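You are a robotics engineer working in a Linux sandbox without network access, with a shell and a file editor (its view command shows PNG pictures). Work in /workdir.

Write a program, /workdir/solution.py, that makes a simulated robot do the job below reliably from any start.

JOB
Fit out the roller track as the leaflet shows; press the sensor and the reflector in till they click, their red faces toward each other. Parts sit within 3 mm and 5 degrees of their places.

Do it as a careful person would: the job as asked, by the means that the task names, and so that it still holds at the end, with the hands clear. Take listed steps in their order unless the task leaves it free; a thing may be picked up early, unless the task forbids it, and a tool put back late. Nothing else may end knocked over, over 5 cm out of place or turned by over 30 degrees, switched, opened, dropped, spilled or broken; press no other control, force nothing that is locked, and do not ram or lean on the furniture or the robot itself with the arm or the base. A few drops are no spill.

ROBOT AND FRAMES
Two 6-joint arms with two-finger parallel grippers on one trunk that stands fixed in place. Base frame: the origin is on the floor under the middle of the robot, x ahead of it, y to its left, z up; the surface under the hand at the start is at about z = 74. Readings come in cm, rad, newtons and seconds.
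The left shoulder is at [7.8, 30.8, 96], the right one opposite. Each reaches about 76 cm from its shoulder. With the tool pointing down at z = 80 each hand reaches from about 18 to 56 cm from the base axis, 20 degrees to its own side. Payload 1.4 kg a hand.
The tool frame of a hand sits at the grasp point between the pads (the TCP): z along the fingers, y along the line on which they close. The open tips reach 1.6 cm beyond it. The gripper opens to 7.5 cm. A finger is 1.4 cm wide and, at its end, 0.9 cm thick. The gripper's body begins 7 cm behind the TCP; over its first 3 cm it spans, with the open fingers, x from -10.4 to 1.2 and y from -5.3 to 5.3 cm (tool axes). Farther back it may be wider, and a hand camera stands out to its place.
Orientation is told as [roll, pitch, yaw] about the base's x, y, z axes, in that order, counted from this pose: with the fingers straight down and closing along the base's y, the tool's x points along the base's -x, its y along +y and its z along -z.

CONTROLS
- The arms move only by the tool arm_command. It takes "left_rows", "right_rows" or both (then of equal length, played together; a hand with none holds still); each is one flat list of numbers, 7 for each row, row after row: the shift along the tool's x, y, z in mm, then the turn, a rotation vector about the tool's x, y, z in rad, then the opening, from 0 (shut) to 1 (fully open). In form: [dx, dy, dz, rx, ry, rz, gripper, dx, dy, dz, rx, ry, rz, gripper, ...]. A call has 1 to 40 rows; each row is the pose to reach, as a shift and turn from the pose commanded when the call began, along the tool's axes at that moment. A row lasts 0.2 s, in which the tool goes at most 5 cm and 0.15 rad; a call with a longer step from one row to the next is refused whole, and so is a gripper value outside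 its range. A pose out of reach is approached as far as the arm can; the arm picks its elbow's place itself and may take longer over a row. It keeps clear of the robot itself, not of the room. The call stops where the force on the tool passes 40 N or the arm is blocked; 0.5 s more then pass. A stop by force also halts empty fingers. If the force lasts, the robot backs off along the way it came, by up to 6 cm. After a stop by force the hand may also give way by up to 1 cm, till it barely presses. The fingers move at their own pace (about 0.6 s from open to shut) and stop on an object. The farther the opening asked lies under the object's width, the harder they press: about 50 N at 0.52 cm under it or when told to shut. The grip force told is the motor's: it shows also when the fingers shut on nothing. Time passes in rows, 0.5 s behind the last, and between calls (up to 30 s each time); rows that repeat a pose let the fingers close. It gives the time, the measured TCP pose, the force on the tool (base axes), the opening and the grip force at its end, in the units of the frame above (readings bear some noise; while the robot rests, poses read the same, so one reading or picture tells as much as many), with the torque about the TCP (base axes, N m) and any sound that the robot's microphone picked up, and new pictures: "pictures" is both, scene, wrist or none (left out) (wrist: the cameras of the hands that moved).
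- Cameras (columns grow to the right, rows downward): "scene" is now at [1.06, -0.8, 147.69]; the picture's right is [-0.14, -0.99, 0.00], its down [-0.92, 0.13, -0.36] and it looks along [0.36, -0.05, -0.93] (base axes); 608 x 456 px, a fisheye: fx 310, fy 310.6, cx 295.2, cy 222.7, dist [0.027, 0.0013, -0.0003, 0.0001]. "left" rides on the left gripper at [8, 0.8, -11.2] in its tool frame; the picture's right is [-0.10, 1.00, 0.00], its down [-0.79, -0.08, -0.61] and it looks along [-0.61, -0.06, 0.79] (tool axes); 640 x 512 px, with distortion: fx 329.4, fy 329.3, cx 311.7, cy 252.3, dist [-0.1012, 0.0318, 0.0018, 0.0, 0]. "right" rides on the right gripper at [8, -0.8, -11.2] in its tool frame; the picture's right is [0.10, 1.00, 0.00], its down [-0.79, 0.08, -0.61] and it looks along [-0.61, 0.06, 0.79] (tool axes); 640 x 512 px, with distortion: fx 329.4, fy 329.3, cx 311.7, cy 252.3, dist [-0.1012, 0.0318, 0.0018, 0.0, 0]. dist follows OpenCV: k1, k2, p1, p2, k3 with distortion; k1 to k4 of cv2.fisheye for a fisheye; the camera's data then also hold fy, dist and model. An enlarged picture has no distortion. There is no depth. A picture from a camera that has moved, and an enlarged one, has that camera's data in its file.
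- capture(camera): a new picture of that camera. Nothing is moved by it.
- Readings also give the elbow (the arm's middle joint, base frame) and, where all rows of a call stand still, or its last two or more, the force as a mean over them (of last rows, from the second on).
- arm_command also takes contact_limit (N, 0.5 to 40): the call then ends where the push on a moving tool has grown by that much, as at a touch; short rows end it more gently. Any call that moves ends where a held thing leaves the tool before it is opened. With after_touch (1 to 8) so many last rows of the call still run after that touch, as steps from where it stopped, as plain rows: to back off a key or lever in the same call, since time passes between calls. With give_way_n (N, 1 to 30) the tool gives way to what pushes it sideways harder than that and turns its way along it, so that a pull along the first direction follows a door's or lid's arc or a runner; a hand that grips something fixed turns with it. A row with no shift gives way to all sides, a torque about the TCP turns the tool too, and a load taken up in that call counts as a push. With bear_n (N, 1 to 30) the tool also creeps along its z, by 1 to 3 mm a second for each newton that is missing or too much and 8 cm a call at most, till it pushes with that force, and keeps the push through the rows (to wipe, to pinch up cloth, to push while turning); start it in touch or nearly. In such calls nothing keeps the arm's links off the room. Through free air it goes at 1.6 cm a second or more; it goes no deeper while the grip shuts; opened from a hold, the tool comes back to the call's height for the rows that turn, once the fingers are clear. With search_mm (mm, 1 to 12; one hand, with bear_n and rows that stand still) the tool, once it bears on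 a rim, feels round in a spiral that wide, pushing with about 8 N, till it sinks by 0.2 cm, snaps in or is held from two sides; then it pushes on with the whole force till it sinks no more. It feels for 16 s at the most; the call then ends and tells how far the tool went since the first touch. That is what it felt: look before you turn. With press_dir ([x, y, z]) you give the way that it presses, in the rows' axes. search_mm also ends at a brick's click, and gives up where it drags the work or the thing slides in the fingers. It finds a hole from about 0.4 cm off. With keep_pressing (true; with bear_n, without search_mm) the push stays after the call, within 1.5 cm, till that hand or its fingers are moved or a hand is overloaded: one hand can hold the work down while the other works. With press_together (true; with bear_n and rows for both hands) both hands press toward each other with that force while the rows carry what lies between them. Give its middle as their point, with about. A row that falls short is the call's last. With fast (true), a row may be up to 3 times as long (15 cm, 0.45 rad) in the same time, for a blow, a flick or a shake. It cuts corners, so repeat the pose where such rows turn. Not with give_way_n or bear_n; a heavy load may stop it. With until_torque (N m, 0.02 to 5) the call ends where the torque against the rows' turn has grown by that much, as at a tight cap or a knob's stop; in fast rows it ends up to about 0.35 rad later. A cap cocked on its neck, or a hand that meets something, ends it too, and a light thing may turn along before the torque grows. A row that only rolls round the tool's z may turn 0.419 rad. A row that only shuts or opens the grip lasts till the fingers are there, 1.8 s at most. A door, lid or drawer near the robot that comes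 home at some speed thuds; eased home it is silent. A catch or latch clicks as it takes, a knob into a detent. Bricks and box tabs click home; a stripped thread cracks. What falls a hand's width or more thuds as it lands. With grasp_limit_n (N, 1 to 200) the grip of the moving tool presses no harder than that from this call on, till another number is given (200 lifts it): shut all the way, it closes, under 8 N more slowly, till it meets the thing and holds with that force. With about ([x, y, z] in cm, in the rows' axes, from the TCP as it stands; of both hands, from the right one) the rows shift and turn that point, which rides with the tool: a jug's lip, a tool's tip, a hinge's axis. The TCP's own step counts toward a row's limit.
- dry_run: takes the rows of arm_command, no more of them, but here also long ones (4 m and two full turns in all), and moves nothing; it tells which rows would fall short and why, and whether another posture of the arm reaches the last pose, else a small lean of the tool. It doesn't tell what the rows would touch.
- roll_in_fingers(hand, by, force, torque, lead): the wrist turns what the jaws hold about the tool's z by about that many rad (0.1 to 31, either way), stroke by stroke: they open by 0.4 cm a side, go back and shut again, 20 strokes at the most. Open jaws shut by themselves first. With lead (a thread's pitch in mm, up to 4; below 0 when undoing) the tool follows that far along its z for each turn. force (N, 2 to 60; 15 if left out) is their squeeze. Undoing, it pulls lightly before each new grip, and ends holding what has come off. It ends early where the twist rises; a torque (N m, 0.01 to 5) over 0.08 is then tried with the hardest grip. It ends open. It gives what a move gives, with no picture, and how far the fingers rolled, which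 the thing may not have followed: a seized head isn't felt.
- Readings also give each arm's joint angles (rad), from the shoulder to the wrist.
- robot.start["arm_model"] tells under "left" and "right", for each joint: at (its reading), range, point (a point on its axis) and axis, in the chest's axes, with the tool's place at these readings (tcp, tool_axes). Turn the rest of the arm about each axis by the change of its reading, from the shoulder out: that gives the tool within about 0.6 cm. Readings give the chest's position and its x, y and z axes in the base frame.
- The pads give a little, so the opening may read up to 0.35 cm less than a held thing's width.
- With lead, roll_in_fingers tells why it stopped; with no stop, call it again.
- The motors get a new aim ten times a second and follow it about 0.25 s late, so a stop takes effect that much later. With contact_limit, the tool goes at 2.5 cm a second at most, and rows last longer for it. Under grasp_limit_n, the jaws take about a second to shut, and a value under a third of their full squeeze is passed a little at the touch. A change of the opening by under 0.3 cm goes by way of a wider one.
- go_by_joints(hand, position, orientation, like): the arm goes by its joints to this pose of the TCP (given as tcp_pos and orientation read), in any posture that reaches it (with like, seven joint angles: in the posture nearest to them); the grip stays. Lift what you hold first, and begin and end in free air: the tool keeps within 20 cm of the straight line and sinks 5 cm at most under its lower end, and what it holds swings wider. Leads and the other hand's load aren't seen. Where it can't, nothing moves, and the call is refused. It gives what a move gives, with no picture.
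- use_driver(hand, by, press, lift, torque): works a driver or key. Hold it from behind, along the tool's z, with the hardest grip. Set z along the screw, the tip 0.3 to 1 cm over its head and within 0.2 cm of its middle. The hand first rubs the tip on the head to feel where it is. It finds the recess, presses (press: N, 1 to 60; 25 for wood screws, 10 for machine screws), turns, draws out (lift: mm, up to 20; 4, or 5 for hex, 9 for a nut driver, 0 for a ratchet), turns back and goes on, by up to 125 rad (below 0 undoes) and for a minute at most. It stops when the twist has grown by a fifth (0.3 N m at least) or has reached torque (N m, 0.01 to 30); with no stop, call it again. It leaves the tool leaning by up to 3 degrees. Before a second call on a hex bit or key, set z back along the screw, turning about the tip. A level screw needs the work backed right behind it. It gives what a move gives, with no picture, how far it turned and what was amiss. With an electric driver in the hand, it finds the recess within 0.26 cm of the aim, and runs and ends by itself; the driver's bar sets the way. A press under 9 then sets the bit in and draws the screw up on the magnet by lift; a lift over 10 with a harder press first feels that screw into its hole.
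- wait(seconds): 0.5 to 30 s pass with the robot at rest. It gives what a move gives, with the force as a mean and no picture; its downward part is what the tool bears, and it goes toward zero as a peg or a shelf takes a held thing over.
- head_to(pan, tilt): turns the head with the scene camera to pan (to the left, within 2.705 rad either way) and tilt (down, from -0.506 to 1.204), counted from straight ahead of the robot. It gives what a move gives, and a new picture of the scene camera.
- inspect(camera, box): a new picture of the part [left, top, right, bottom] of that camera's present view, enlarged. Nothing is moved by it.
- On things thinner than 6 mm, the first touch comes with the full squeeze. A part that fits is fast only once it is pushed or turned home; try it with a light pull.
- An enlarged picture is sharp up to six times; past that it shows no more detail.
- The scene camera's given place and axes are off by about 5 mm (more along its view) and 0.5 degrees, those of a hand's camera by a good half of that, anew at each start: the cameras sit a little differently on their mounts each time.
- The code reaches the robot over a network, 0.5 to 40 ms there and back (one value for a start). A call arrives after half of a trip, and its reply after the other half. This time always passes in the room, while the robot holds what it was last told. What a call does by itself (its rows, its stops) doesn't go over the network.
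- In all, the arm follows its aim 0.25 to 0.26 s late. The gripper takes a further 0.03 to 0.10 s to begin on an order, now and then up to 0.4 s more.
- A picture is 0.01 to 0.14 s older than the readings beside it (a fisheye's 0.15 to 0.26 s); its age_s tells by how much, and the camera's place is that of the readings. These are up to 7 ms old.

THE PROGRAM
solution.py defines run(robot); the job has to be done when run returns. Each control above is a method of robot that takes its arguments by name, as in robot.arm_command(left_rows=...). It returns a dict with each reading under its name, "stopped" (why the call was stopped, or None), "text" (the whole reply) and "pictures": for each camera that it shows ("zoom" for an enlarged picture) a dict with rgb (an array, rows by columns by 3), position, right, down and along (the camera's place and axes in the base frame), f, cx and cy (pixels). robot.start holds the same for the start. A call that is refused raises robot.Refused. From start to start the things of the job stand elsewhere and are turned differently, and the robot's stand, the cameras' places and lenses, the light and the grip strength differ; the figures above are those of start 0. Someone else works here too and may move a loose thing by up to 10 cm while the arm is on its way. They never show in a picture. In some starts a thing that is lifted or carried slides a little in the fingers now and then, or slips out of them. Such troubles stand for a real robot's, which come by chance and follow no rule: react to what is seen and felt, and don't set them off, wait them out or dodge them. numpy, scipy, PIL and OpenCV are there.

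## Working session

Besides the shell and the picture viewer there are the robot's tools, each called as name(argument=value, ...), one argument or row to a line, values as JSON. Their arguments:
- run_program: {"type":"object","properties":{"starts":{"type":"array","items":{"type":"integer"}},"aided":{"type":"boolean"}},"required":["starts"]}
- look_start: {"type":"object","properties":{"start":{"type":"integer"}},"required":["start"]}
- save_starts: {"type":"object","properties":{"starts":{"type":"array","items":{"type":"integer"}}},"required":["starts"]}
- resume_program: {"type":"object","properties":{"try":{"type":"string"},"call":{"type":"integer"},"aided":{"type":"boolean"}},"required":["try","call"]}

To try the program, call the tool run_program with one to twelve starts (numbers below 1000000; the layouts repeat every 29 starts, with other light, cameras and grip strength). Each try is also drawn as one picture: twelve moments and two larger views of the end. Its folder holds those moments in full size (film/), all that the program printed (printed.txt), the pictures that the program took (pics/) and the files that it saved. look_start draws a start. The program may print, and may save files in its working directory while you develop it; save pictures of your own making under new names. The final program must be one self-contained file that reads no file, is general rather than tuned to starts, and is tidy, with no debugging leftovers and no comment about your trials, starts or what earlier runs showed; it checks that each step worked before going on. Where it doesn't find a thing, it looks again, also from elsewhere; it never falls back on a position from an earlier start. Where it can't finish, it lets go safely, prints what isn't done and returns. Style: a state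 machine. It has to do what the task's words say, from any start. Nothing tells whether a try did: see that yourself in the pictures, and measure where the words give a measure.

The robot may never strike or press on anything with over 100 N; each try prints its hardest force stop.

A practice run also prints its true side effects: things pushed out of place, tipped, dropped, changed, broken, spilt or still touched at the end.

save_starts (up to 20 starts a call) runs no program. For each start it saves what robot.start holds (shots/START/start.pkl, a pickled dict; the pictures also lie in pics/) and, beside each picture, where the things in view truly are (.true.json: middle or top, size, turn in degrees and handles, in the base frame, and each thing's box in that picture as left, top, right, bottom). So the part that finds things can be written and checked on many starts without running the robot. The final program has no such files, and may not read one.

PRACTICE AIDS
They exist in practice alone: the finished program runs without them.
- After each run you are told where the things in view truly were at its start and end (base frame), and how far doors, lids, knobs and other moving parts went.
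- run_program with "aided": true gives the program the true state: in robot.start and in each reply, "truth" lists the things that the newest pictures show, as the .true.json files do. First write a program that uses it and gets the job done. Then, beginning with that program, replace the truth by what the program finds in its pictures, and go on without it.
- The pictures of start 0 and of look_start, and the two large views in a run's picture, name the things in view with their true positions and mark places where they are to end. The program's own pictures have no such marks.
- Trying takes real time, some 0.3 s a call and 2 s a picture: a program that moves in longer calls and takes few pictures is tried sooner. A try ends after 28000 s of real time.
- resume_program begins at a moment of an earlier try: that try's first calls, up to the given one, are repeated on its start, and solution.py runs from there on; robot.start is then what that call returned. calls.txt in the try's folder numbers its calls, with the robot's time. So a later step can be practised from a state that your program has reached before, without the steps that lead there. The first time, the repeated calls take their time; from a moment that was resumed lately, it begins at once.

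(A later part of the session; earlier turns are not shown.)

```bash
cd /workdir && ls && wc -l src/*.py && cat dev/cfg.json
```

```text
build.py
dev
pics
runs
shots
solution.py
src
start0
tools
   100 src/10_geometry.py
   208 src/20_shapes.py
   339 src/30_vision.py
   246 src/40_arm.py
    56 src/45_head.py
   266 src/50_bench.py
   237 src/60_plan.py
   445 src/70_job.py
    66 src/devlog.py
  1963 total
{}
```

```bash
cd /workdir && cat src/10_geometry.py src/20_shapes.py
```

```text
"""Fits out the roller track: rollers, side guides, end stop, sensor and reflector.

The head camera finds the track and the loose parts. The track then serves as the world frame
(origin under its middle, on the bench; x across it, y along it, z up) and as the target on which
the arms are calibrated. Every part is measured again by the hand's camera before it is gripped,
while it is held over its place, and after it has been let go. Lengths are in cm, angles in rad.
"""
import collections
import functools
import itertools
import re

import cv2
import numpy as np
from scipy.spatial import ConvexHull
from scipy.spatial.transform import Rotation

# ---------------------------------------------------------------------------------- geometry

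DEG = np.pi / 180
X, Y, Z = np.eye(3)
TOOL_DOWN = np.diag([-1.0, 1.0, -1.0])


def turn(vector):
    """Rotation matrix (or matrices) of a rotation vector."""
    return Rotation.from_rotvec(vector).as_matrix()


def turn_vector(matrix):
    return Rotation.from_matrix(matrix).as_rotvec()


def pose(at=(0, 0, 0), axes=np.eye(3)):
    """4 x 4 pose (or poses) from a position and a rotation matrix."""
    at, axes = np.asarray(at, float), np.asarray(axes, float)
    out = np.zeros(np.broadcast_shapes(at.shape[:-1], axes.shape[:-2]) + (4, 4))
    out[..., :3, :3], out[..., :3, 3], out[..., 3, 3] = axes, at, 1
    return out


def inverse(frame):
    return np.linalg.inv(frame)


def place(frame, points):
    """Points given in a frame (or in each of several), in the parent's coordinates."""
    return np.asarray(points) @ np.swapaxes(frame[..., :3, :3], -1, -2) + frame[..., None, :3, 3]


def local(frame, point):
    return (point - frame[:3, 3]) @ frame[:3, :3]


def raised(frame, height):
    return pose(np.multiply.outer(height, Z)) @ frame


def nudged(frame, step):
    """The frame shifted by step[:3] and turned about its own origin by step[3:] (world axes)."""
    return pose(frame[..., :3, 3] + step[..., :3], turn(step[..., 3:]) @ frame[..., :3, :3])


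def gap(goal, frame):
    """The step that nudges the frame onto the goal."""
    spin = turn_vector(goal[..., :3, :3] @ np.swapaxes(frame[..., :3, :3], -1, -2))
    return np.concatenate([goal[..., :3, 3] - frame[..., :3, 3], spin], -1)


def spread(shift, degrees, axes=np.eye(3)):
    """Covariance of a pose, from standard deviations along and about the given axes."""
    root = np.kron(np.eye(2), axes) * np.r_[np.ones(3) * shift, np.ones(3) * degrees * DEG]
    return root @ root.T


def levered(covariance, arm):
    """The covariance of a rigid body's pose, told for a point that lies `arm` farther on."""
    lever = np.eye(6)
    lever[:3, 3:] = np.cross(np.eye(3), arm).T
    return lever @ covariance @ lever.T


def unit(vector):
    return vector / (np.linalg.norm(vector, axis=-1, keepdims=True) + 1e-12)


def angle_about(axis, start, end):
    """The turn about the axis that takes one direction to another."""
    return np.arctan2(np.cross(start, end) @ axis, end @ start - (start @ axis) * (end @ axis))


def span(low, high, step):
    """Evenly spaced values from low to high, both included, at most `step` apart."""
    return np.linspace(low, high, int(np.ceil(abs(high - low) / step - 1e-9)) + 1)


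def lattice(xs, ys, zs):
    return np.stack(np.meshgrid(xs, ys, zs, indexing="ij"), -1).reshape(-1, 3).astype(float)


# ------------------------------------------------------------------------------------ shapes


class Solid:
    """A convex body with a paint. Of a smooth one, only the outline shows."""

    def __init__(self, *corners, paint=None, smooth=False):
        self.corners, self.paint, self.smooth = np.vstack(corners).astype(float), paint, smooth
        self.hull, self.centre = ConvexHull(self.corners), self.corners.mean(0)
        self.radius = np.linalg.norm(self.corners - self.centre, axis=1).max()
        distinct = np.unique(np.round(self.hull.equations, 5), axis=0, return_index=True)[1]
        self.normals, self.offsets = self.hull.equations[distinct, :3], self.hull.equations[distinct, 3]

    def holds(self, points):
        return (points @ self.normals.T + self.offsets).max(-1) < 0

    def hides(self, eye, points):
        """Which of the points lie behind this body, seen from the eye."""
        start = self.normals @ eye + self.offsets + 0.03
        end = points @ self.normals.T + self.offsets + 0.03
        cross = start / np.where(np.abs(start - end) < 1e-9, 1e-9, start - end)
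        enters = np.where((start > 0) & (end <= 0), cross, 0).max(1)
        leaves = np.where((start <= 0) & (end > 0), cross, 1).min(1)
        return (enters < leaves) & ~((start > 0) & (end > 0)).any(1)

    def edge_samples(self, step):
        """Rows of point, direction, the two faces' normals, weight and sharpness, along all edges."""
        rows, planes = [], self.hull.equations[:, :3]
        for face, triangle in enumerate(self.hull.simplices):
            for corner, other in enumerate(self.hull.neighbors[face]):
                if other > face and planes[face] @ planes[other] < 0.9999:
                    a, b = self.corners[np.delete(triangle, corner)]
                    length = np.linalg.norm(b - a)
                    count = max(1, round(length / step))
                    sharp = planes[face] @ planes[other] < 0.85 and not self.smooth
                    rest = np.r_[(b - a) / length, planes[face], planes[other], min(1, length / step), sharp]
                    rows += [np.r_[a + (b - a) * (k + 0.5) / count, rest] for k in range(count)]
        return np.array(rows)

    def face_samples(self, step):
        """Rows of point and normal, spread evenly over the faces."""
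        triangles = self.corners[self.hull.simplices]
        sides = triangles[:, 1:] - triangles[:, :1]
        areas = np.cumsum(np.linalg.norm(np.cross(sides[:, 0], sides[:, 1]), axis=1)) / 2
        count = int(areas[-1] / step**2) + 24
        face = np.searchsorted(areas, (np.arange(count) + 0.5) / count * areas[-1])
        mix = np.outer(np.arange(count) + 0.5, [0.754878, 0.569840]) % 1
        mix = np.where(mix.sum(1, keepdims=True) > 1, 1 - mix, mix)
        points = triangles[face, 0] + (mix[:, :, None] * sides[face]).sum(1)
        return np.c_[points, self.hull.equations[face, :3]]


class Shape:
    """A union of solids, with samples of its edges and of its painted faces."""

    def __init__(self, solids, step=0.3):
        self.solids, self.step = solids, step
        self.corners = np.vstack([solid.corners for solid in solids])
        edges, faces, paints = [], [np.zeros((0, 6))], []
        for solid in solids:
            rows = solid.edge_samples(step)
            point, left, right = rows[:, :3], rows[:, 6:9], rows[:, 9:12]
            a, b, c = (self.holds(point + 0.02 * way, solid) for way in (left - right, right - left, left + right))
            edges.append(rows[(~a & ~b & ~c) | ((a ^ b) & c)])
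            if solid.paint:
                rows = solid.face_samples(1.5 * step)
                faces.append(rows[~self.holds(rows[:, :3] + 0.03 * rows[:, 3:], solid)])
                paints += [solid.paint] * len(faces[-1])
        edges, faces = np.vstack(edges), np.vstack(faces)
        self.points, self.directions, self.lefts, self.rights = (edges[:, k:k + 3] for k in (0, 3, 6, 9))
        self.weights, self.creases = edges[:, 12], edges[:, 13] > 0
        self.spots, self.spot_normals, self.paints = faces[:, :3], faces[:, 3:], np.array(paints)

    def holds(self, points, but=None):
        inside = np.zeros(len(points), bool)
        for solid in self.solids:
            if solid is not but:
                inside |= solid.holds(points)
        return inside

    def unhidden(self, eye, points, picked):
        index = np.nonzero(picked)[0]
        sights = unit(points[index] - eye)
        for solid in self.solids:
            toward = solid.centre - eye
            near = np.nonzero(toward @ toward - (sights @ toward) ** 2 < solid.radius**2)[0]
            if len(near):
                hidden = near[solid.hides(eye, points[index[near]])]
                index, sights = np.delete(index, hidden), np.delete(sights, hidden, 0)
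        return index

    def edges_seen(self, eye):
        sight = unit(eye - self.points)
        a, b = (self.lefts * sight).sum(1), (self.rights * sight).sum(1)
        return self.unhidden(eye, self.points, ((a > 0) ^ (b > 0)) | ((a > 0.15) & (b > 0.15) & self.creases))

    def spots_seen(self, eye):
        return self.unhidden(eye, self.spots, (self.spot_normals * unit(eye - self.spots)).sum(1) > 0.3)


def box(x, y, z):
    """Corners of a box; each argument is a range, or half a length about zero."""
    return lattice(*[(-side, side) if np.isscalar(side) else side for side in (x, y, z)])


def ring(centre, radius, axis=2, count=16):
    angles = np.arange(count) * 2 * np.pi / count
    flat = np.c_[np.cos(angles), np.sin(angles), np.zeros(count)]
    return np.asarray(centre) + radius * np.roll(flat, axis + 1, axis=1)


def rod(profile, paint, z=0.0, count=16):
    """A round body along x, from pairs of x and radius."""
    return Solid(*[ring((x, 0, z), radius, 0, count) for x, radius in profile], paint=paint, smooth=True)


BENCH_HEIGHT = 74.0
RAIL_TOP = 5.5
NOTCHES = [13.3 - 4 * k for k in range(7)]
STOP_SLOT, SOCKET_Y, SOCKET_X, POST_TOP = -14.3, -10.7, 7.4, 6.2


def track_solids():
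    solids = [Solid(box(8.77, 18.26, (0, 0.8)))]
    cuts = [(y, 0.36, 1.33) for y in NOTCHES] + [(STOP_SLOT, 0.455, 2.75)]
    highs, lows = [16.3] + [y - half for y, half, _ in cuts], [y + half for y, half, _ in cuts] + [-16.3]
    for side in (-1, 1):
        teeth = (side * 4.41, side * 5.24)
        solids.append(Solid(box((side * 5.24, side * 5.99), 16.3, (0.8, RAIL_TOP))))
        for low, high in zip(lows, highs):
            crown = (low + 0.18 * (low > -16), high - 0.18 * (high < 16))
            solids.append(Solid(box(teeth, (low, high), (0.8, 5.28)), box(teeth, crown, (5.4, RAIL_TOP))))
        solids += [Solid(box(teeth, (y - half, y + half), (0.8, RAIL_TOP - depth))) for y, half, depth in cuts]
        for y in (11.3, -8.7):
            levels = ((RAIL_TOP, 0.245), (6.48, 0.245), (6.68, 0.1))
            solids.append(Solid(*[ring((side * 5.2, y, z), radius) for z, radius in levels]))
        solids += [Solid(*[ring((side * 7.6, y, z), 0.42) for z in (0.8, 1.17)]) for y in (-17.1, 17.1)]
    for x, (low, high), half_x, half_y in ((-SOCKET_X, (-8.49, -6.11), 0.55, 0.56), (SOCKET_X, (6.29, 8.5), 0.28, 0.955)):
        hole, tall = (SOCKET_Y - half_y, SOCKET_Y + half_y), (0.8, POST_TOP)
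        solids += [Solid(box((low, high), (SOCKET_Y + side * half_y, SOCKET_Y + side * 1.39), tall)) for side in (-1, 1)]
        solids += [Solid(box(wall, hole, tall)) for wall in ((low, x - half_x), (x + half_x, high))]
        solids.append(Solid(box((x - half_x, x + half_x), hole, (0.8, POST_TOP - 1.1))))
    return solids


def fixture_solids():
    """The roller tray and the holder strip, which are bolted to the bench beside the track."""
    solids = [Solid(box((-10.5, 14.45), (23.3, 43.25), (0, 0.6))), Solid(box((-8.0, 16.9), (-41.05, -35.9), (0, 0.6)))]
    solids += [Solid(box(0.37, 0.17, (0.6, 1.0)) + at) for at in lattice([-7.5, -0.9, 4.9, 11.5], 24.9 + 2.4 * np.arange(8), [0])]
    solids += [Solid(box(1.07, 1.39, (0.6, 1.8)) + (x, -38.5, 0)) for x in (-4.1, 1.3)]
    solids += [Solid(box(0.59, 0.34, (0.6, 1.75)) + at) for at in lattice([6.6, 13.4], [-39.3, -37.7], [0])]
    return solids + [Solid(*[ring((x, y, z), 0.42) for z in (0.6, 0.97)]) for x, y in ((2, 28.5), (2, 38.1), (-6.9, -38.5), (15.9, -38.5))]


TRACK = Shape(track_solids(), step=0.4)
FIXTURES = Shape(TRACK.solids + fixture_solids(), step=0.4)
PALLET = [Solid(box((-9.1, 15.3), (51.4, 80), (0, 1.25))), Solid(box((-3.0, 10), (52.5, 54.5), (0, 5.5))), Solid(box((-8.5, 14.5), (54.5, 80), (0, 4.0)))]
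NEXT_BENCH = [Solid(box((-35, 45), (-75, -53), (0, 5.5)))]
LEAFLET = Shape([Solid(box((0, 0.3), 21.1, (0.15, 0.15)), box((14.7, 15.0), 21.1, (25.5, 25.5)), smooth=True)], step=1.0)
LEAFLET_BULK = [Solid(box((-0.1, 20), 21.2, (0, 0)), box((14.5, 20), 21.2, (26.5, 26.5)))]
BENCH_X, BENCH_Y = (-15.1, 40.0), (-48.5, 62.0)
BENCH_TOP = Shape([Solid(box((-15.1, 60), (-48.5, 90), (-3, 0)))], step=1.0)
TRACK_BULK = ([Solid(box((side * 4.41, side * 5.99), 16.3, (0, RAIL_TOP))) for side in (-1, 1)]
              + [Solid(box((side * 6.1, side * 8.5), (SOCKET_Y - 1.39, SOCKET_Y + 1.39), (0, POST_TOP))) for side in (-1, 1)])


def roller_shape(paint):
    solids = [rod([(-4.0, 1.05), (-3.95, 1.1), (3.95, 1.1), (4.0, 1.05)], paint, count=32)]
    for end in (-1, 1):
        solids += [rod([(end * 4.0, 0.935), (end * 4.13, 0.935), (end * 4.18, 0.885)], "black", count=24),
                   rod([(end * 4.18, 0.3), (end * 5.03, 0.3), (end * 5.08, 0.25)], None, count=12)]
    return Shape(solids)


def guide_shape():
    body = Solid(box(0.805, 13.25, 0.9), box(0.36, 13.95, 0.9), paint="yellow")
    holes = [Solid(*[ring((0, y, z), 0.29) for z in (-0.925, 0.925)], paint="dark", smooth=True) for y in (-10, 10)]
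    return Shape([body] + holes, step=0.3)


def stop_shape():
    return Shape([Solid(box(5.1, 0.39, (-3.0, 2.47)), box(4.56, 0.39, (3.05, 3.05)), paint="orange")])


def sensor_shape():
    return Shape([Solid(box(0.985, 0.96, (0, 3.29)), paint="blue"),
                  Solid(box((0.41, 1.05), 0.7, (1.0, 3.41)), paint="glass"),
                  Solid(box(0.48, 0.48, (-1.0, 0)), paint="dark"),
                  rod([(-1.8, 0.38), (-0.9, 0.38)], None, z=1.13)], step=0.2)


def reflector_shape():
    return Shape([Solid(box(0.5, 1.5, (0, 3.82)), paint="white"),
                  Solid(box((-0.57, -0.4), 1.22, (0.8, 3.62)), paint="glass", smooth=True),
                  Solid(box(0.25, 0.9, (-1.0, 0)), paint="dark")], step=0.2)


# The gripper in its tool frame. A finger is given with its inner face at y = 0.
FINGER_SECTIONS = [box((-0.52, 0.68), (0.0, 0.27), (1.6, 1.6)), box((-2.63, 0.66), (0.03, 0.75), (-1.02, -1.02)),
                   box((-5.42, 0.70), (0.33, 1.94), (-4.0, -4.0)), box((-9.5, 0.7), (0.3, 2.4), (-5.3, -7.0))]
PALM = Solid(box((-10.0, 0.9), 4.6, (-9.0, -6.8)), box((-7.5, -1.3), 3.1, (-14.0, -9.0)))


def finger_solids(width, sections=4):
    pieces = list(zip(FINGER_SECTIONS, FINGER_SECTIONS[1:sections]))
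    return [Solid(*[(end + Y * width / 2) * (1, side, 1) for end in piece], smooth=True) for side in (-1, 1) for piece in pieces]
```

```bash
cd /workdir && cat src/30_vision.py
```

```text
# ------------------------------------------------------------------------------------ vision


def camera_pose(picture):
    axes = np.array([picture["right"], picture["down"], picture["along"]]).T
    return pose(picture["position"], Rotation.from_matrix(axes).as_matrix())


def lens(picture, rays):
    """Pixels of the camera's own, distorted picture for rays in its axes."""
    x, y = rays[..., 0] / rays[..., 2], rays[..., 1] / rays[..., 2]
    k, square = picture.get("dist"), x * x + y * y
    if picture.get("model") == "fisheye":
        radius = np.sqrt(square) + 1e-12
        angle = np.arctan(radius)
        scale = angle * np.polyval([k[3], k[2], k[1], k[0], 1], angle**2) / radius
        x, y = x * scale, y * scale
    elif k is not None:
        scale = np.polyval([k[4], k[1], k[0], 1], square)
        x, y = (x * scale + 2 * k[2] * x * y + k[3] * (square + 2 * x * x),
                y * scale + 2 * k[3] * x * y + k[2] * (square + 2 * y * y))
    return np.stack([picture["f"] * x + picture["cx"], picture.get("fy", picture["f"]) * y + picture["cy"]], -1)


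def sample(image, pixels, how=cv2.INTER_LINEAR, outside=0.0):
    """The image's values at an array of pixels."""
    flat = pixels.reshape(-1, 2).astype(np.float32)
    padded = np.pad(flat, ((0, -len(flat) % 256 + 256), (0, 0))).reshape(-1, 256, 2)
    values = cv2.remap(image, padded, None, how, borderValue=(outside,) * 4)
    return values.reshape((-1,) + image.shape[2:])[:len(flat)].reshape(pixels.shape[:-1] + image.shape[2:])


def ramp(values, zero, one):
    return np.clip((values - zero) / (one - zero), 0, 1)


def mosaic(wide, pieces, f=1300.0):
    """One picture out of enlarged pieces of a wide one, with their brightness evened out."""
    frames = [np.array([[-p["cx"], -p["cy"]], [p["rgb"].shape[1] - p["cx"], p["rgb"].shape[0] - p["cy"]]]) * f / p["f"] for p in pieces]
    low, high = np.min(frames, (0, 1)), np.max(frames, (0, 1))
    columns, rows = (high - low).astype(int)
    total, weight = np.zeros((rows, columns, 3), np.float32), np.full((rows, columns, 1), 1e-6, np.float32)
    for piece in pieces:
        height, width = piece["rgb"].shape[:2]
        probes = lattice(span(8, width - 8, 12), span(8, height - 8, 12), [0])
        rays = (probes - (piece["cx"], piece["cy"], -piece["f"])) / piece["f"]
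        gain = np.median((sample(wide["rgb"], lens(wide, rays)) + 1.0) / (sample(piece["rgb"], probes[:, :2]) + 1.0), 0)
        scale = f / piece["f"]
        warp = np.array([[scale, 0, -low[0] - scale * piece["cx"]], [0, scale, -low[1] - scale * piece["cy"]]])
        feather = np.minimum.outer(*[np.minimum(np.arange(n), np.arange(n)[::-1]) ** 2 for n in (height, width)]).astype(np.float32)
        feather = cv2.warpAffine(feather, warp, (columns, rows))[..., None]
        total += feather * gain * cv2.warpAffine(piece["rgb"], warp, (columns, rows), flags=cv2.INTER_CUBIC, borderMode=cv2.BORDER_REPLICATE)
        weight += feather
    return {"rgb": np.clip(total / weight, 0, 255).astype(np.uint8), "f": f, "cx": -low[0], "cy": -low[1], "blank": weight[..., 0] < 9}


def doubled(normals):
    """Directions with their angle doubled, so that opposite ones become equal."""
    return np.c_[normals[:, 0] ** 2 - normals[:, 1] ** 2, 2 * normals[:, 0] * normals[:, 1]].astype(np.float32)


class View:
    """A picture with its lens distortion removed, the camera's pose, and what blocks its sight."""

    def __init__(self, picture, camera, tint=(1, 1, 1)):
        border = 0 if picture.get("dist") is None else 24
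        rows, columns = picture["rgb"].shape[:2]
        self.camera, self.tint, self.f = camera, np.float32(tint), float(picture["f"])
        self.centre = np.array([picture["cx"], picture["cy"]]) + border
        self.size = (rows + 2 * border, columns + 2 * border)
        source = lens(picture, self.rays(0, self.size[0], 0, self.size[1])).astype(np.float32)
        self.rgb = cv2.remap(picture["rgb"], source, None, cv2.INTER_CUBIC, borderMode=cv2.BORDER_REPLICATE)
        self.tones = cv2.GaussianBlur(16 * np.sqrt(self.rgb.astype(np.float32) + 8), (0, 0), 0.6)
        blank = ((source < 3) | (source > (columns - 4, rows - 4))).any(-1) | picture.get("blank", False)
        self.void = 9 * blank.astype(np.float32)
        self.nearness = self.void
        self.known = np.zeros(self.size + (3,), np.float32)
        self.cache = {}

    def rays(self, top, bottom, left, right):
        u, v = np.meshgrid(np.arange(left, right) - self.centre[0], np.arange(top, bottom) - self.centre[1])
        return np.dstack([u / self.f, v / self.f, np.ones(u.shape)]).astype(np.float32)

    @property
    def eye(self):
        return self.camera[:3, 3]

    def project(self, points):
        """Pixels and depths of world points."""
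        seen = local(self.camera, points)
        depth = np.maximum(seen[..., 2], 0.2)
        return seen[..., :2] / depth[..., None] * self.f + self.centre, depth

    def block(self, things):
        """Note what stands in the way: pairs of a pose and solids. Nearness is one over depth."""
        nearness = self.void.copy()
        for frame, solids in things:
            into = inverse(self.camera) @ frame
            for solid in solids:
                pixels, depth = self.project(place(frame, solid.corners))
                low, high = np.zeros(2), np.array(self.size[::-1])
                if depth.min() > 0.2:
                    low, high = np.maximum(low, pixels.min(0)), np.minimum(high, pixels.max(0) + 2)
                (left, top), (right, bottom) = low.astype(int), high.astype(int)
                if left >= right or top >= bottom or depth.max() <= 0.2:
                    continue
                normals = solid.normals @ into[:3, :3].T
                heights = solid.offsets - normals @ into[:3, 3]
                slopes = self.rays(top, bottom, left, right) @ (-normals / (heights[:, None] + 1e-9)).T.astype(np.float32)
                front = slopes[..., heights > 0].min(-1, initial=9)
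                back = slopes[..., heights <= 0].max(-1, initial=0)
                window = nearness[top:bottom, left:right]
                np.maximum(window, np.where(front > back, front, 0), out=window)
        self.nearness = cv2.dilate(nearness, np.ones((7, 7), np.uint8))
        return self

    def explain(self, shapes, faces):
        """Note the edges of known shapes, and printed faces, so that they are not taken for parts."""
        for frame, shape in shapes:
            index = shape.edges_seen(local(frame, self.eye))
            index = index[self.shows(place(frame, shape.points[index]))]
            points, half = place(frame, shape.points[index]), shape.directions[index] @ frame[:3, :3].T
            values = doubled(self.edge_normals(points, half)[1]).tolist()
            ends = [self.project(points + way * shape.step * shape.weights[index, None] * half)[0] for way in (-0.5, 0.5)]
            for a, b, value in zip(*np.round(ends).astype(int).tolist(), values):
                cv2.line(self.known, a, b, value + [0], 3)
        self.cache.pop("grain", None)
        for corners in faces:
            pixels, depth = self.project(corners)
            if depth.min() > 1:
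                cv2.fillConvexPoly(self.known, cv2.convexHull(np.round(pixels).astype(np.int32)), (0, 0, 1))
        return self

    def novelty(self, pixels, normals):
        """How far edges at these pixels are left unexplained by what is known, from 0 to 1."""
        known = sample(self.known, pixels, cv2.INTER_NEAREST)
        return 1 - np.maximum(ramp((known[:, :2] * doubled(normals)).sum(1), 0.5, 0.8), 0.7 * known[:, 2])

    def shows(self, points, slack=0.4):
        pixels, depth = self.project(points)
        return sample(self.nearness, pixels, cv2.INTER_NEAREST, 9) * np.maximum(depth - slack, 0.2) < 1

    def edge_normals(self, points, directions):
        pixels = self.project(points)[0]
        along = unit(self.project(points + 0.02 * directions)[0] - pixels)
        return pixels, along[..., ::-1] * (-1, 1)

    def edges_near(self, pixels, normals, reach):
        """Offset and contrast of the likeliest edge across each pixel, within `reach` pixels."""
        steps = span(-reach - 1, reach + 1, 0.5)
        lines = pixels[:, None] + steps[:, None] * normals[:, None]
        along = normals[:, None, ::-1] * (1, -1)
        profile = sum(sample(self.tones, lines + k * along, cv2.INTER_CUBIC) for k in (-1.5, 0, 1.5)) / 3
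        slope = np.sqrt(((profile[:, 2:] - profile[:, :-2]) ** 2).mean(-1))
        before, here, after = slope[:, :-2], slope[:, 1:-1], slope[:, 2:]
        steps = steps[2:-2]
        merit = ((here >= before) & (here > after)) * np.sqrt(here) * np.exp(-0.5 * (steps / (0.6 * reach)) ** 2)
        best = (np.arange(len(pixels)), merit.argmax(1))
        found = merit[best] > 0
        fine = 0.25 * (before - after)[best] / np.minimum((before - 2 * here + after)[best], -1e-6)
        return steps[best[1]] + np.where(found, fine, 0), here[best] * found

    def grain(self, blur):
        """Edge direction (as a doubled angle) times edge strength, blurred by so many pixels."""
        if "grain" not in self.cache:
            dx, dy = cv2.Sobel(self.tones, -1, 1, 0) / 8, cv2.Sobel(self.tones, -1, 0, 1) / 8
            grain = np.dstack([(dx * dx - dy * dy).mean(-1), (2 * dx * dy).mean(-1)])
            self.cache["grain"] = grain / ((dx * dx + dy * dy).mean(-1, keepdims=True) + 9) * (self.void == 0)[..., None]
            explained = np.maximum(ramp((unit(grain) * self.known[..., :2]).sum(-1), 0.5, 0.8), self.known[..., 2])
            self.cache["grain"] *= 1 - 0.85 * explained[..., None]
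        return cv2.GaussianBlur(self.cache["grain"], (0, 0), blur)

    def measure_tint(self, otherwise):
        """The camera's colour cast, from the track's grey rails, if enough of them shows."""
        points = lattice([-5.7, 5.7], span(-15, 15, 0.4), [RAIL_TOP])
        colours = sample(self.rgb, self.project(points[self.shows(points)])[0]) + 1.0
        return np.float32(np.median(colours / colours.mean(1, keepdims=True), 0) if len(colours) > 30 else otherwise)

    def paint(self, name):
        """How much each pixel looks like the paint, from 0 to 1."""
        if "hsv" not in self.cache:
            self.cache["hsv"] = cv2.split(cv2.cvtColor(cv2.GaussianBlur(self.rgb / self.tint, (3, 3), 0), cv2.COLOR_RGB2HSV))
        if name not in self.cache:
            hue, saturation, value = self.cache["hsv"]
            if name in HUES:
                middle, half = HUES[name]
                off = np.abs((hue - middle + 180) % 360 - 180)
                likeness = ramp(off, half + 6, half) * ramp(saturation, 0.35, 0.5) * ramp(value, 20, 35)
            elif name in ("black", "dark"):
                likeness = ramp(value, 85, 55) if name == "black" else ramp(value, 130, 85)
            elif name == "mat":
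                likeness = ramp(np.abs(hue - 145), 55, 40) * ramp(saturation, 0.1, 0.18)
            elif name == "white":
                likeness = ramp(saturation, 0.5, 0.3) * (1 - 0.7 * self.paint("mat")) * (0.6 * ramp(value, 40, 70) + 0.4 * ramp(value, 110, 170))
            else:
                likeness = ramp(saturation, 0.32, 0.22) * (1 - self.paint("mat")) * ramp(value, 35, 60)
            self.cache[name] = likeness.astype(np.float32)
        return self.cache[name]


HUES = {"red": (0, 10), "glass": (5, 22), "orange": (13, 8), "yellow": (46, 10), "blue": (212, 14)}


class Fit:
    """A shape's pose as a view shows it."""

    def __init__(self, frame, covariance, edges=0.0, paint=0.0, share=0.0):
        self.pose, self.covariance = frame, covariance
        self.edges, self.paint, self.share = edges, paint, share

    @property
    def merit(self):
        return self.edges * self.paint * self.share**0.3


def fit(view, shape, start, covariance, reaches=(8, 5, 3, 2, 2), expected=None):
    """Draw a shape's edges onto those of the picture, with a prior about `expected`."""
    frame, prior = start, np.linalg.inv(covariance)
    expected = start if expected is None else expected
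    firmness, eye, seen = prior, np.full(3, np.inf), None
    for reach in reaches:
        if np.linalg.norm(local(frame, view.eye) - eye) > 0.4:
            eye = local(frame, view.eye)
            seen = shape.edges_seen(eye)
        index = seen[view.shows(place(frame, shape.points[seen]))]
        if len(index) < 8:
            return Fit(start, covariance)
        pixels, normals = view.edge_normals(place(frame, shape.points[index]), shape.directions[index] @ frame[:3, :3].T)
        offsets, contrast = view.edges_near(pixels, normals, reach)
        targets = pixels + offsets[:, None] * normals
        weights = shape.weights[index] * contrast**2 / (contrast**2 + 25)
        for _ in range(3):
            points = place(frame, shape.points[index])
            pixels, depth = view.project(points)
            misses = ((targets - pixels) * normals).sum(1)
            pull = np.c_[normals * view.f, -((pixels - view.centre) * normals).sum(1)] @ view.camera[:3, :3].T / depth[:, None]
            jacobian = np.c_[pull, np.cross(points - frame[:3, 3], pull)]
            robust = weights / (1 + (misses / (0.25 * reach)) ** 2) / (0.6 * reach) ** 2
            firmness = jacobian.T @ (robust[:, None] * jacobian) + prior
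            frame = nudged(frame, np.linalg.solve(firmness, jacobian.T @ (robust * misses) + prior @ gap(expected, frame)))
    counted = shape.weights[index] * view.novelty(pixels, normals)
    matched = counted * contrast**2 / (contrast**2 + 12) * np.exp(-0.5 * (misses / 0.9) ** 2)
    return Fit(frame, np.linalg.inv(firmness), all_round(pixels, normals, matched, counted),
               paint_match(view, shape, frame), shape.weights[index].sum() / shape.weights[seen].sum())


def all_round(pixels, normals, matched, counted):
    """The share of edges that match, counting for less if one of the four sides has none."""
    outward = pixels - pixels.mean(0)
    normals = normals * np.sign((normals * outward).sum(1, keepdims=True) + 1e-9)
    along, across = np.linalg.eigh(outward.T @ outward)[1].T
    side = np.round(np.arctan2(normals @ across, normals @ along) / (np.pi / 2)).astype(int) % 4
    shares = (np.bincount(side, matched, 4) + 0.6) / (np.bincount(side, counted, 4) + 2)
    return np.sqrt(matched.sum() / (counted.sum() + 8) * np.sqrt(np.prod(np.sort(shares)[:2])))


def paint_match(view, shape, frame):
    """How well the picture has the shape's colours where its faces would be."""
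    if not len(shape.spots):
        return 1.0
    index = shape.spots_seen(local(frame, view.eye))
    index = index[view.shows(place(frame, shape.spots[index]))]
    pixels = view.project(place(frame, shape.spots[index]))[0]
    match, total = 0.0, 1e-6
    for name in np.unique(shape.paints[index]):
        values = sample(view.paint(name), pixels[shape.paints[index] == name])
        weight = np.sqrt(len(values))
        match, total = match + weight * values.mean(), total + weight
    return match / total


def outline_scores(view, grain, shape, frames):
    """How well the picture's edges agree with the shape at each of some nearby poses."""
    middle = frames[len(frames) // 2]
    index = shape.edges_seen(local(middle, view.eye))
    ticks = np.cumsum(shape.weights[index])
    index = index[np.searchsorted(ticks, np.linspace(0.5, ticks[-1] - 0.5, int(min(48 + ticks[-1] / 6, ticks[-1]))))]
    normals = view.edge_normals(place(middle, shape.points[index]), shape.directions[index] @ middle[:3, :3].T)[1]
    into = (inverse(view.camera) @ frames).astype(np.float32)
    points = np.c_[shape.points[index], np.ones(len(index))].T.astype(np.float32)
    x, y, depth = (into[:, row] @ points for row in range(3))
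    scale = view.f / np.maximum(depth, 0.5)
    u, v = x * scale + float(view.centre[0]), y * scale + float(view.centre[1])
    shown = cv2.remap(view.nearness, u, v, cv2.INTER_NEAREST, borderValue=9) * (depth - 0.4) < 1
    agreement = cv2.remap(grain, u, v, cv2.INTER_NEAREST) * shown[..., None]
    return agreement.reshape(len(frames), -1) @ doubled(normals).ravel() / (shown.sum(1) + 0.3 * len(index))


def best_apart(shape, frames, scores, count, distance):
    """The best of the poses, leaving out those that put the shape about where a better one does."""
    order = np.argsort(-scores)[:150 * count]
    size = np.abs(shape.corners).max(0)
    marks, chosen = place(frames[order], np.diag(size)), []
    while len(order) and len(chosen) < count:
        chosen.append(frames[order[0]])
        apart = np.linalg.norm(marks - marks[0], axis=2).max(1) > distance
        order, marks = order[apart], marks[apart]
    return chosen


def fit_widely(view, shape, expected, covariance, tries=2400, count=3):
    """Fit a shape whose pose may be too far off for its edges to be matched at once.

    Random poses are scored on a blurred picture; the best are narrowed down on sharper ones.
    """
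    steps = np.random.default_rng(0).multivariate_normal(np.zeros(6), 1.3 * covariance, tries)
    marks = shape.points[::len(shape.points) // 60 + 1]
    marks = marks[view.shows(place(expected, marks), slack=np.inf)]
    if not len(marks):
        return Fit(expected, covariance)
    moved = view.project(place(nudged(expected, steps[:60]), marks))[0] - view.project(place(expected, marks))[0]
    blur, starts = np.clip(np.median(np.linalg.norm(moved, axis=-1)) / 3.5, 2.0, 8.0), [expected]
    while blur > 1.6:
        frames = np.vstack([nudged(start, piece) for start, piece in zip(starts, np.array_split(steps, len(starts)))])
        frames[tries // 2] = expected
        scores = outline_scores(view, view.grain(blur), shape, frames)
        starts = best_apart(shape, frames, scores, 20 if 0.55 * blur > 1.6 else count, 0.1 * blur)
        blur, steps = 0.55 * blur, 0.3 * steps
    return max((fit(view, shape, start, covariance, (6, 4, 3, 2, 2), expected) for start in [expected] + starts), key=lambda found: found.merit)


def search(view, shape, spots, attitudes, count, middle=np.zeros(3), step=0.3):
    """The poses at which the outline agrees best, trying every attitude with the middle at every spot."""
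    spots = spots[view.shows(spots, slack=np.inf)]
    if not len(spots):
        return []
    distance = np.median(view.project(spots)[1])
    grain = view.grain(np.clip(0.55 * step * view.f / distance, 1.0, 4.0))
    cells = np.unique(np.floor(spots[:, :2] / (step * (10 + 0.4 * distance))), axis=0, return_inverse=True)[1].ravel()
    frames, scores = [], []
    for group, attitude in itertools.product(range(cells.max() + 1), attitudes):
        tried = pose(spots[cells == group] - attitude @ middle, attitude)
        score = outline_scores(view, grain, shape, tried)
        best = np.argsort(-score)[:25]
        frames.append(tried[best])
        scores.append(score[best])
    return best_apart(shape, np.vstack(frames), np.concatenate(scores), count, 1.5)
```

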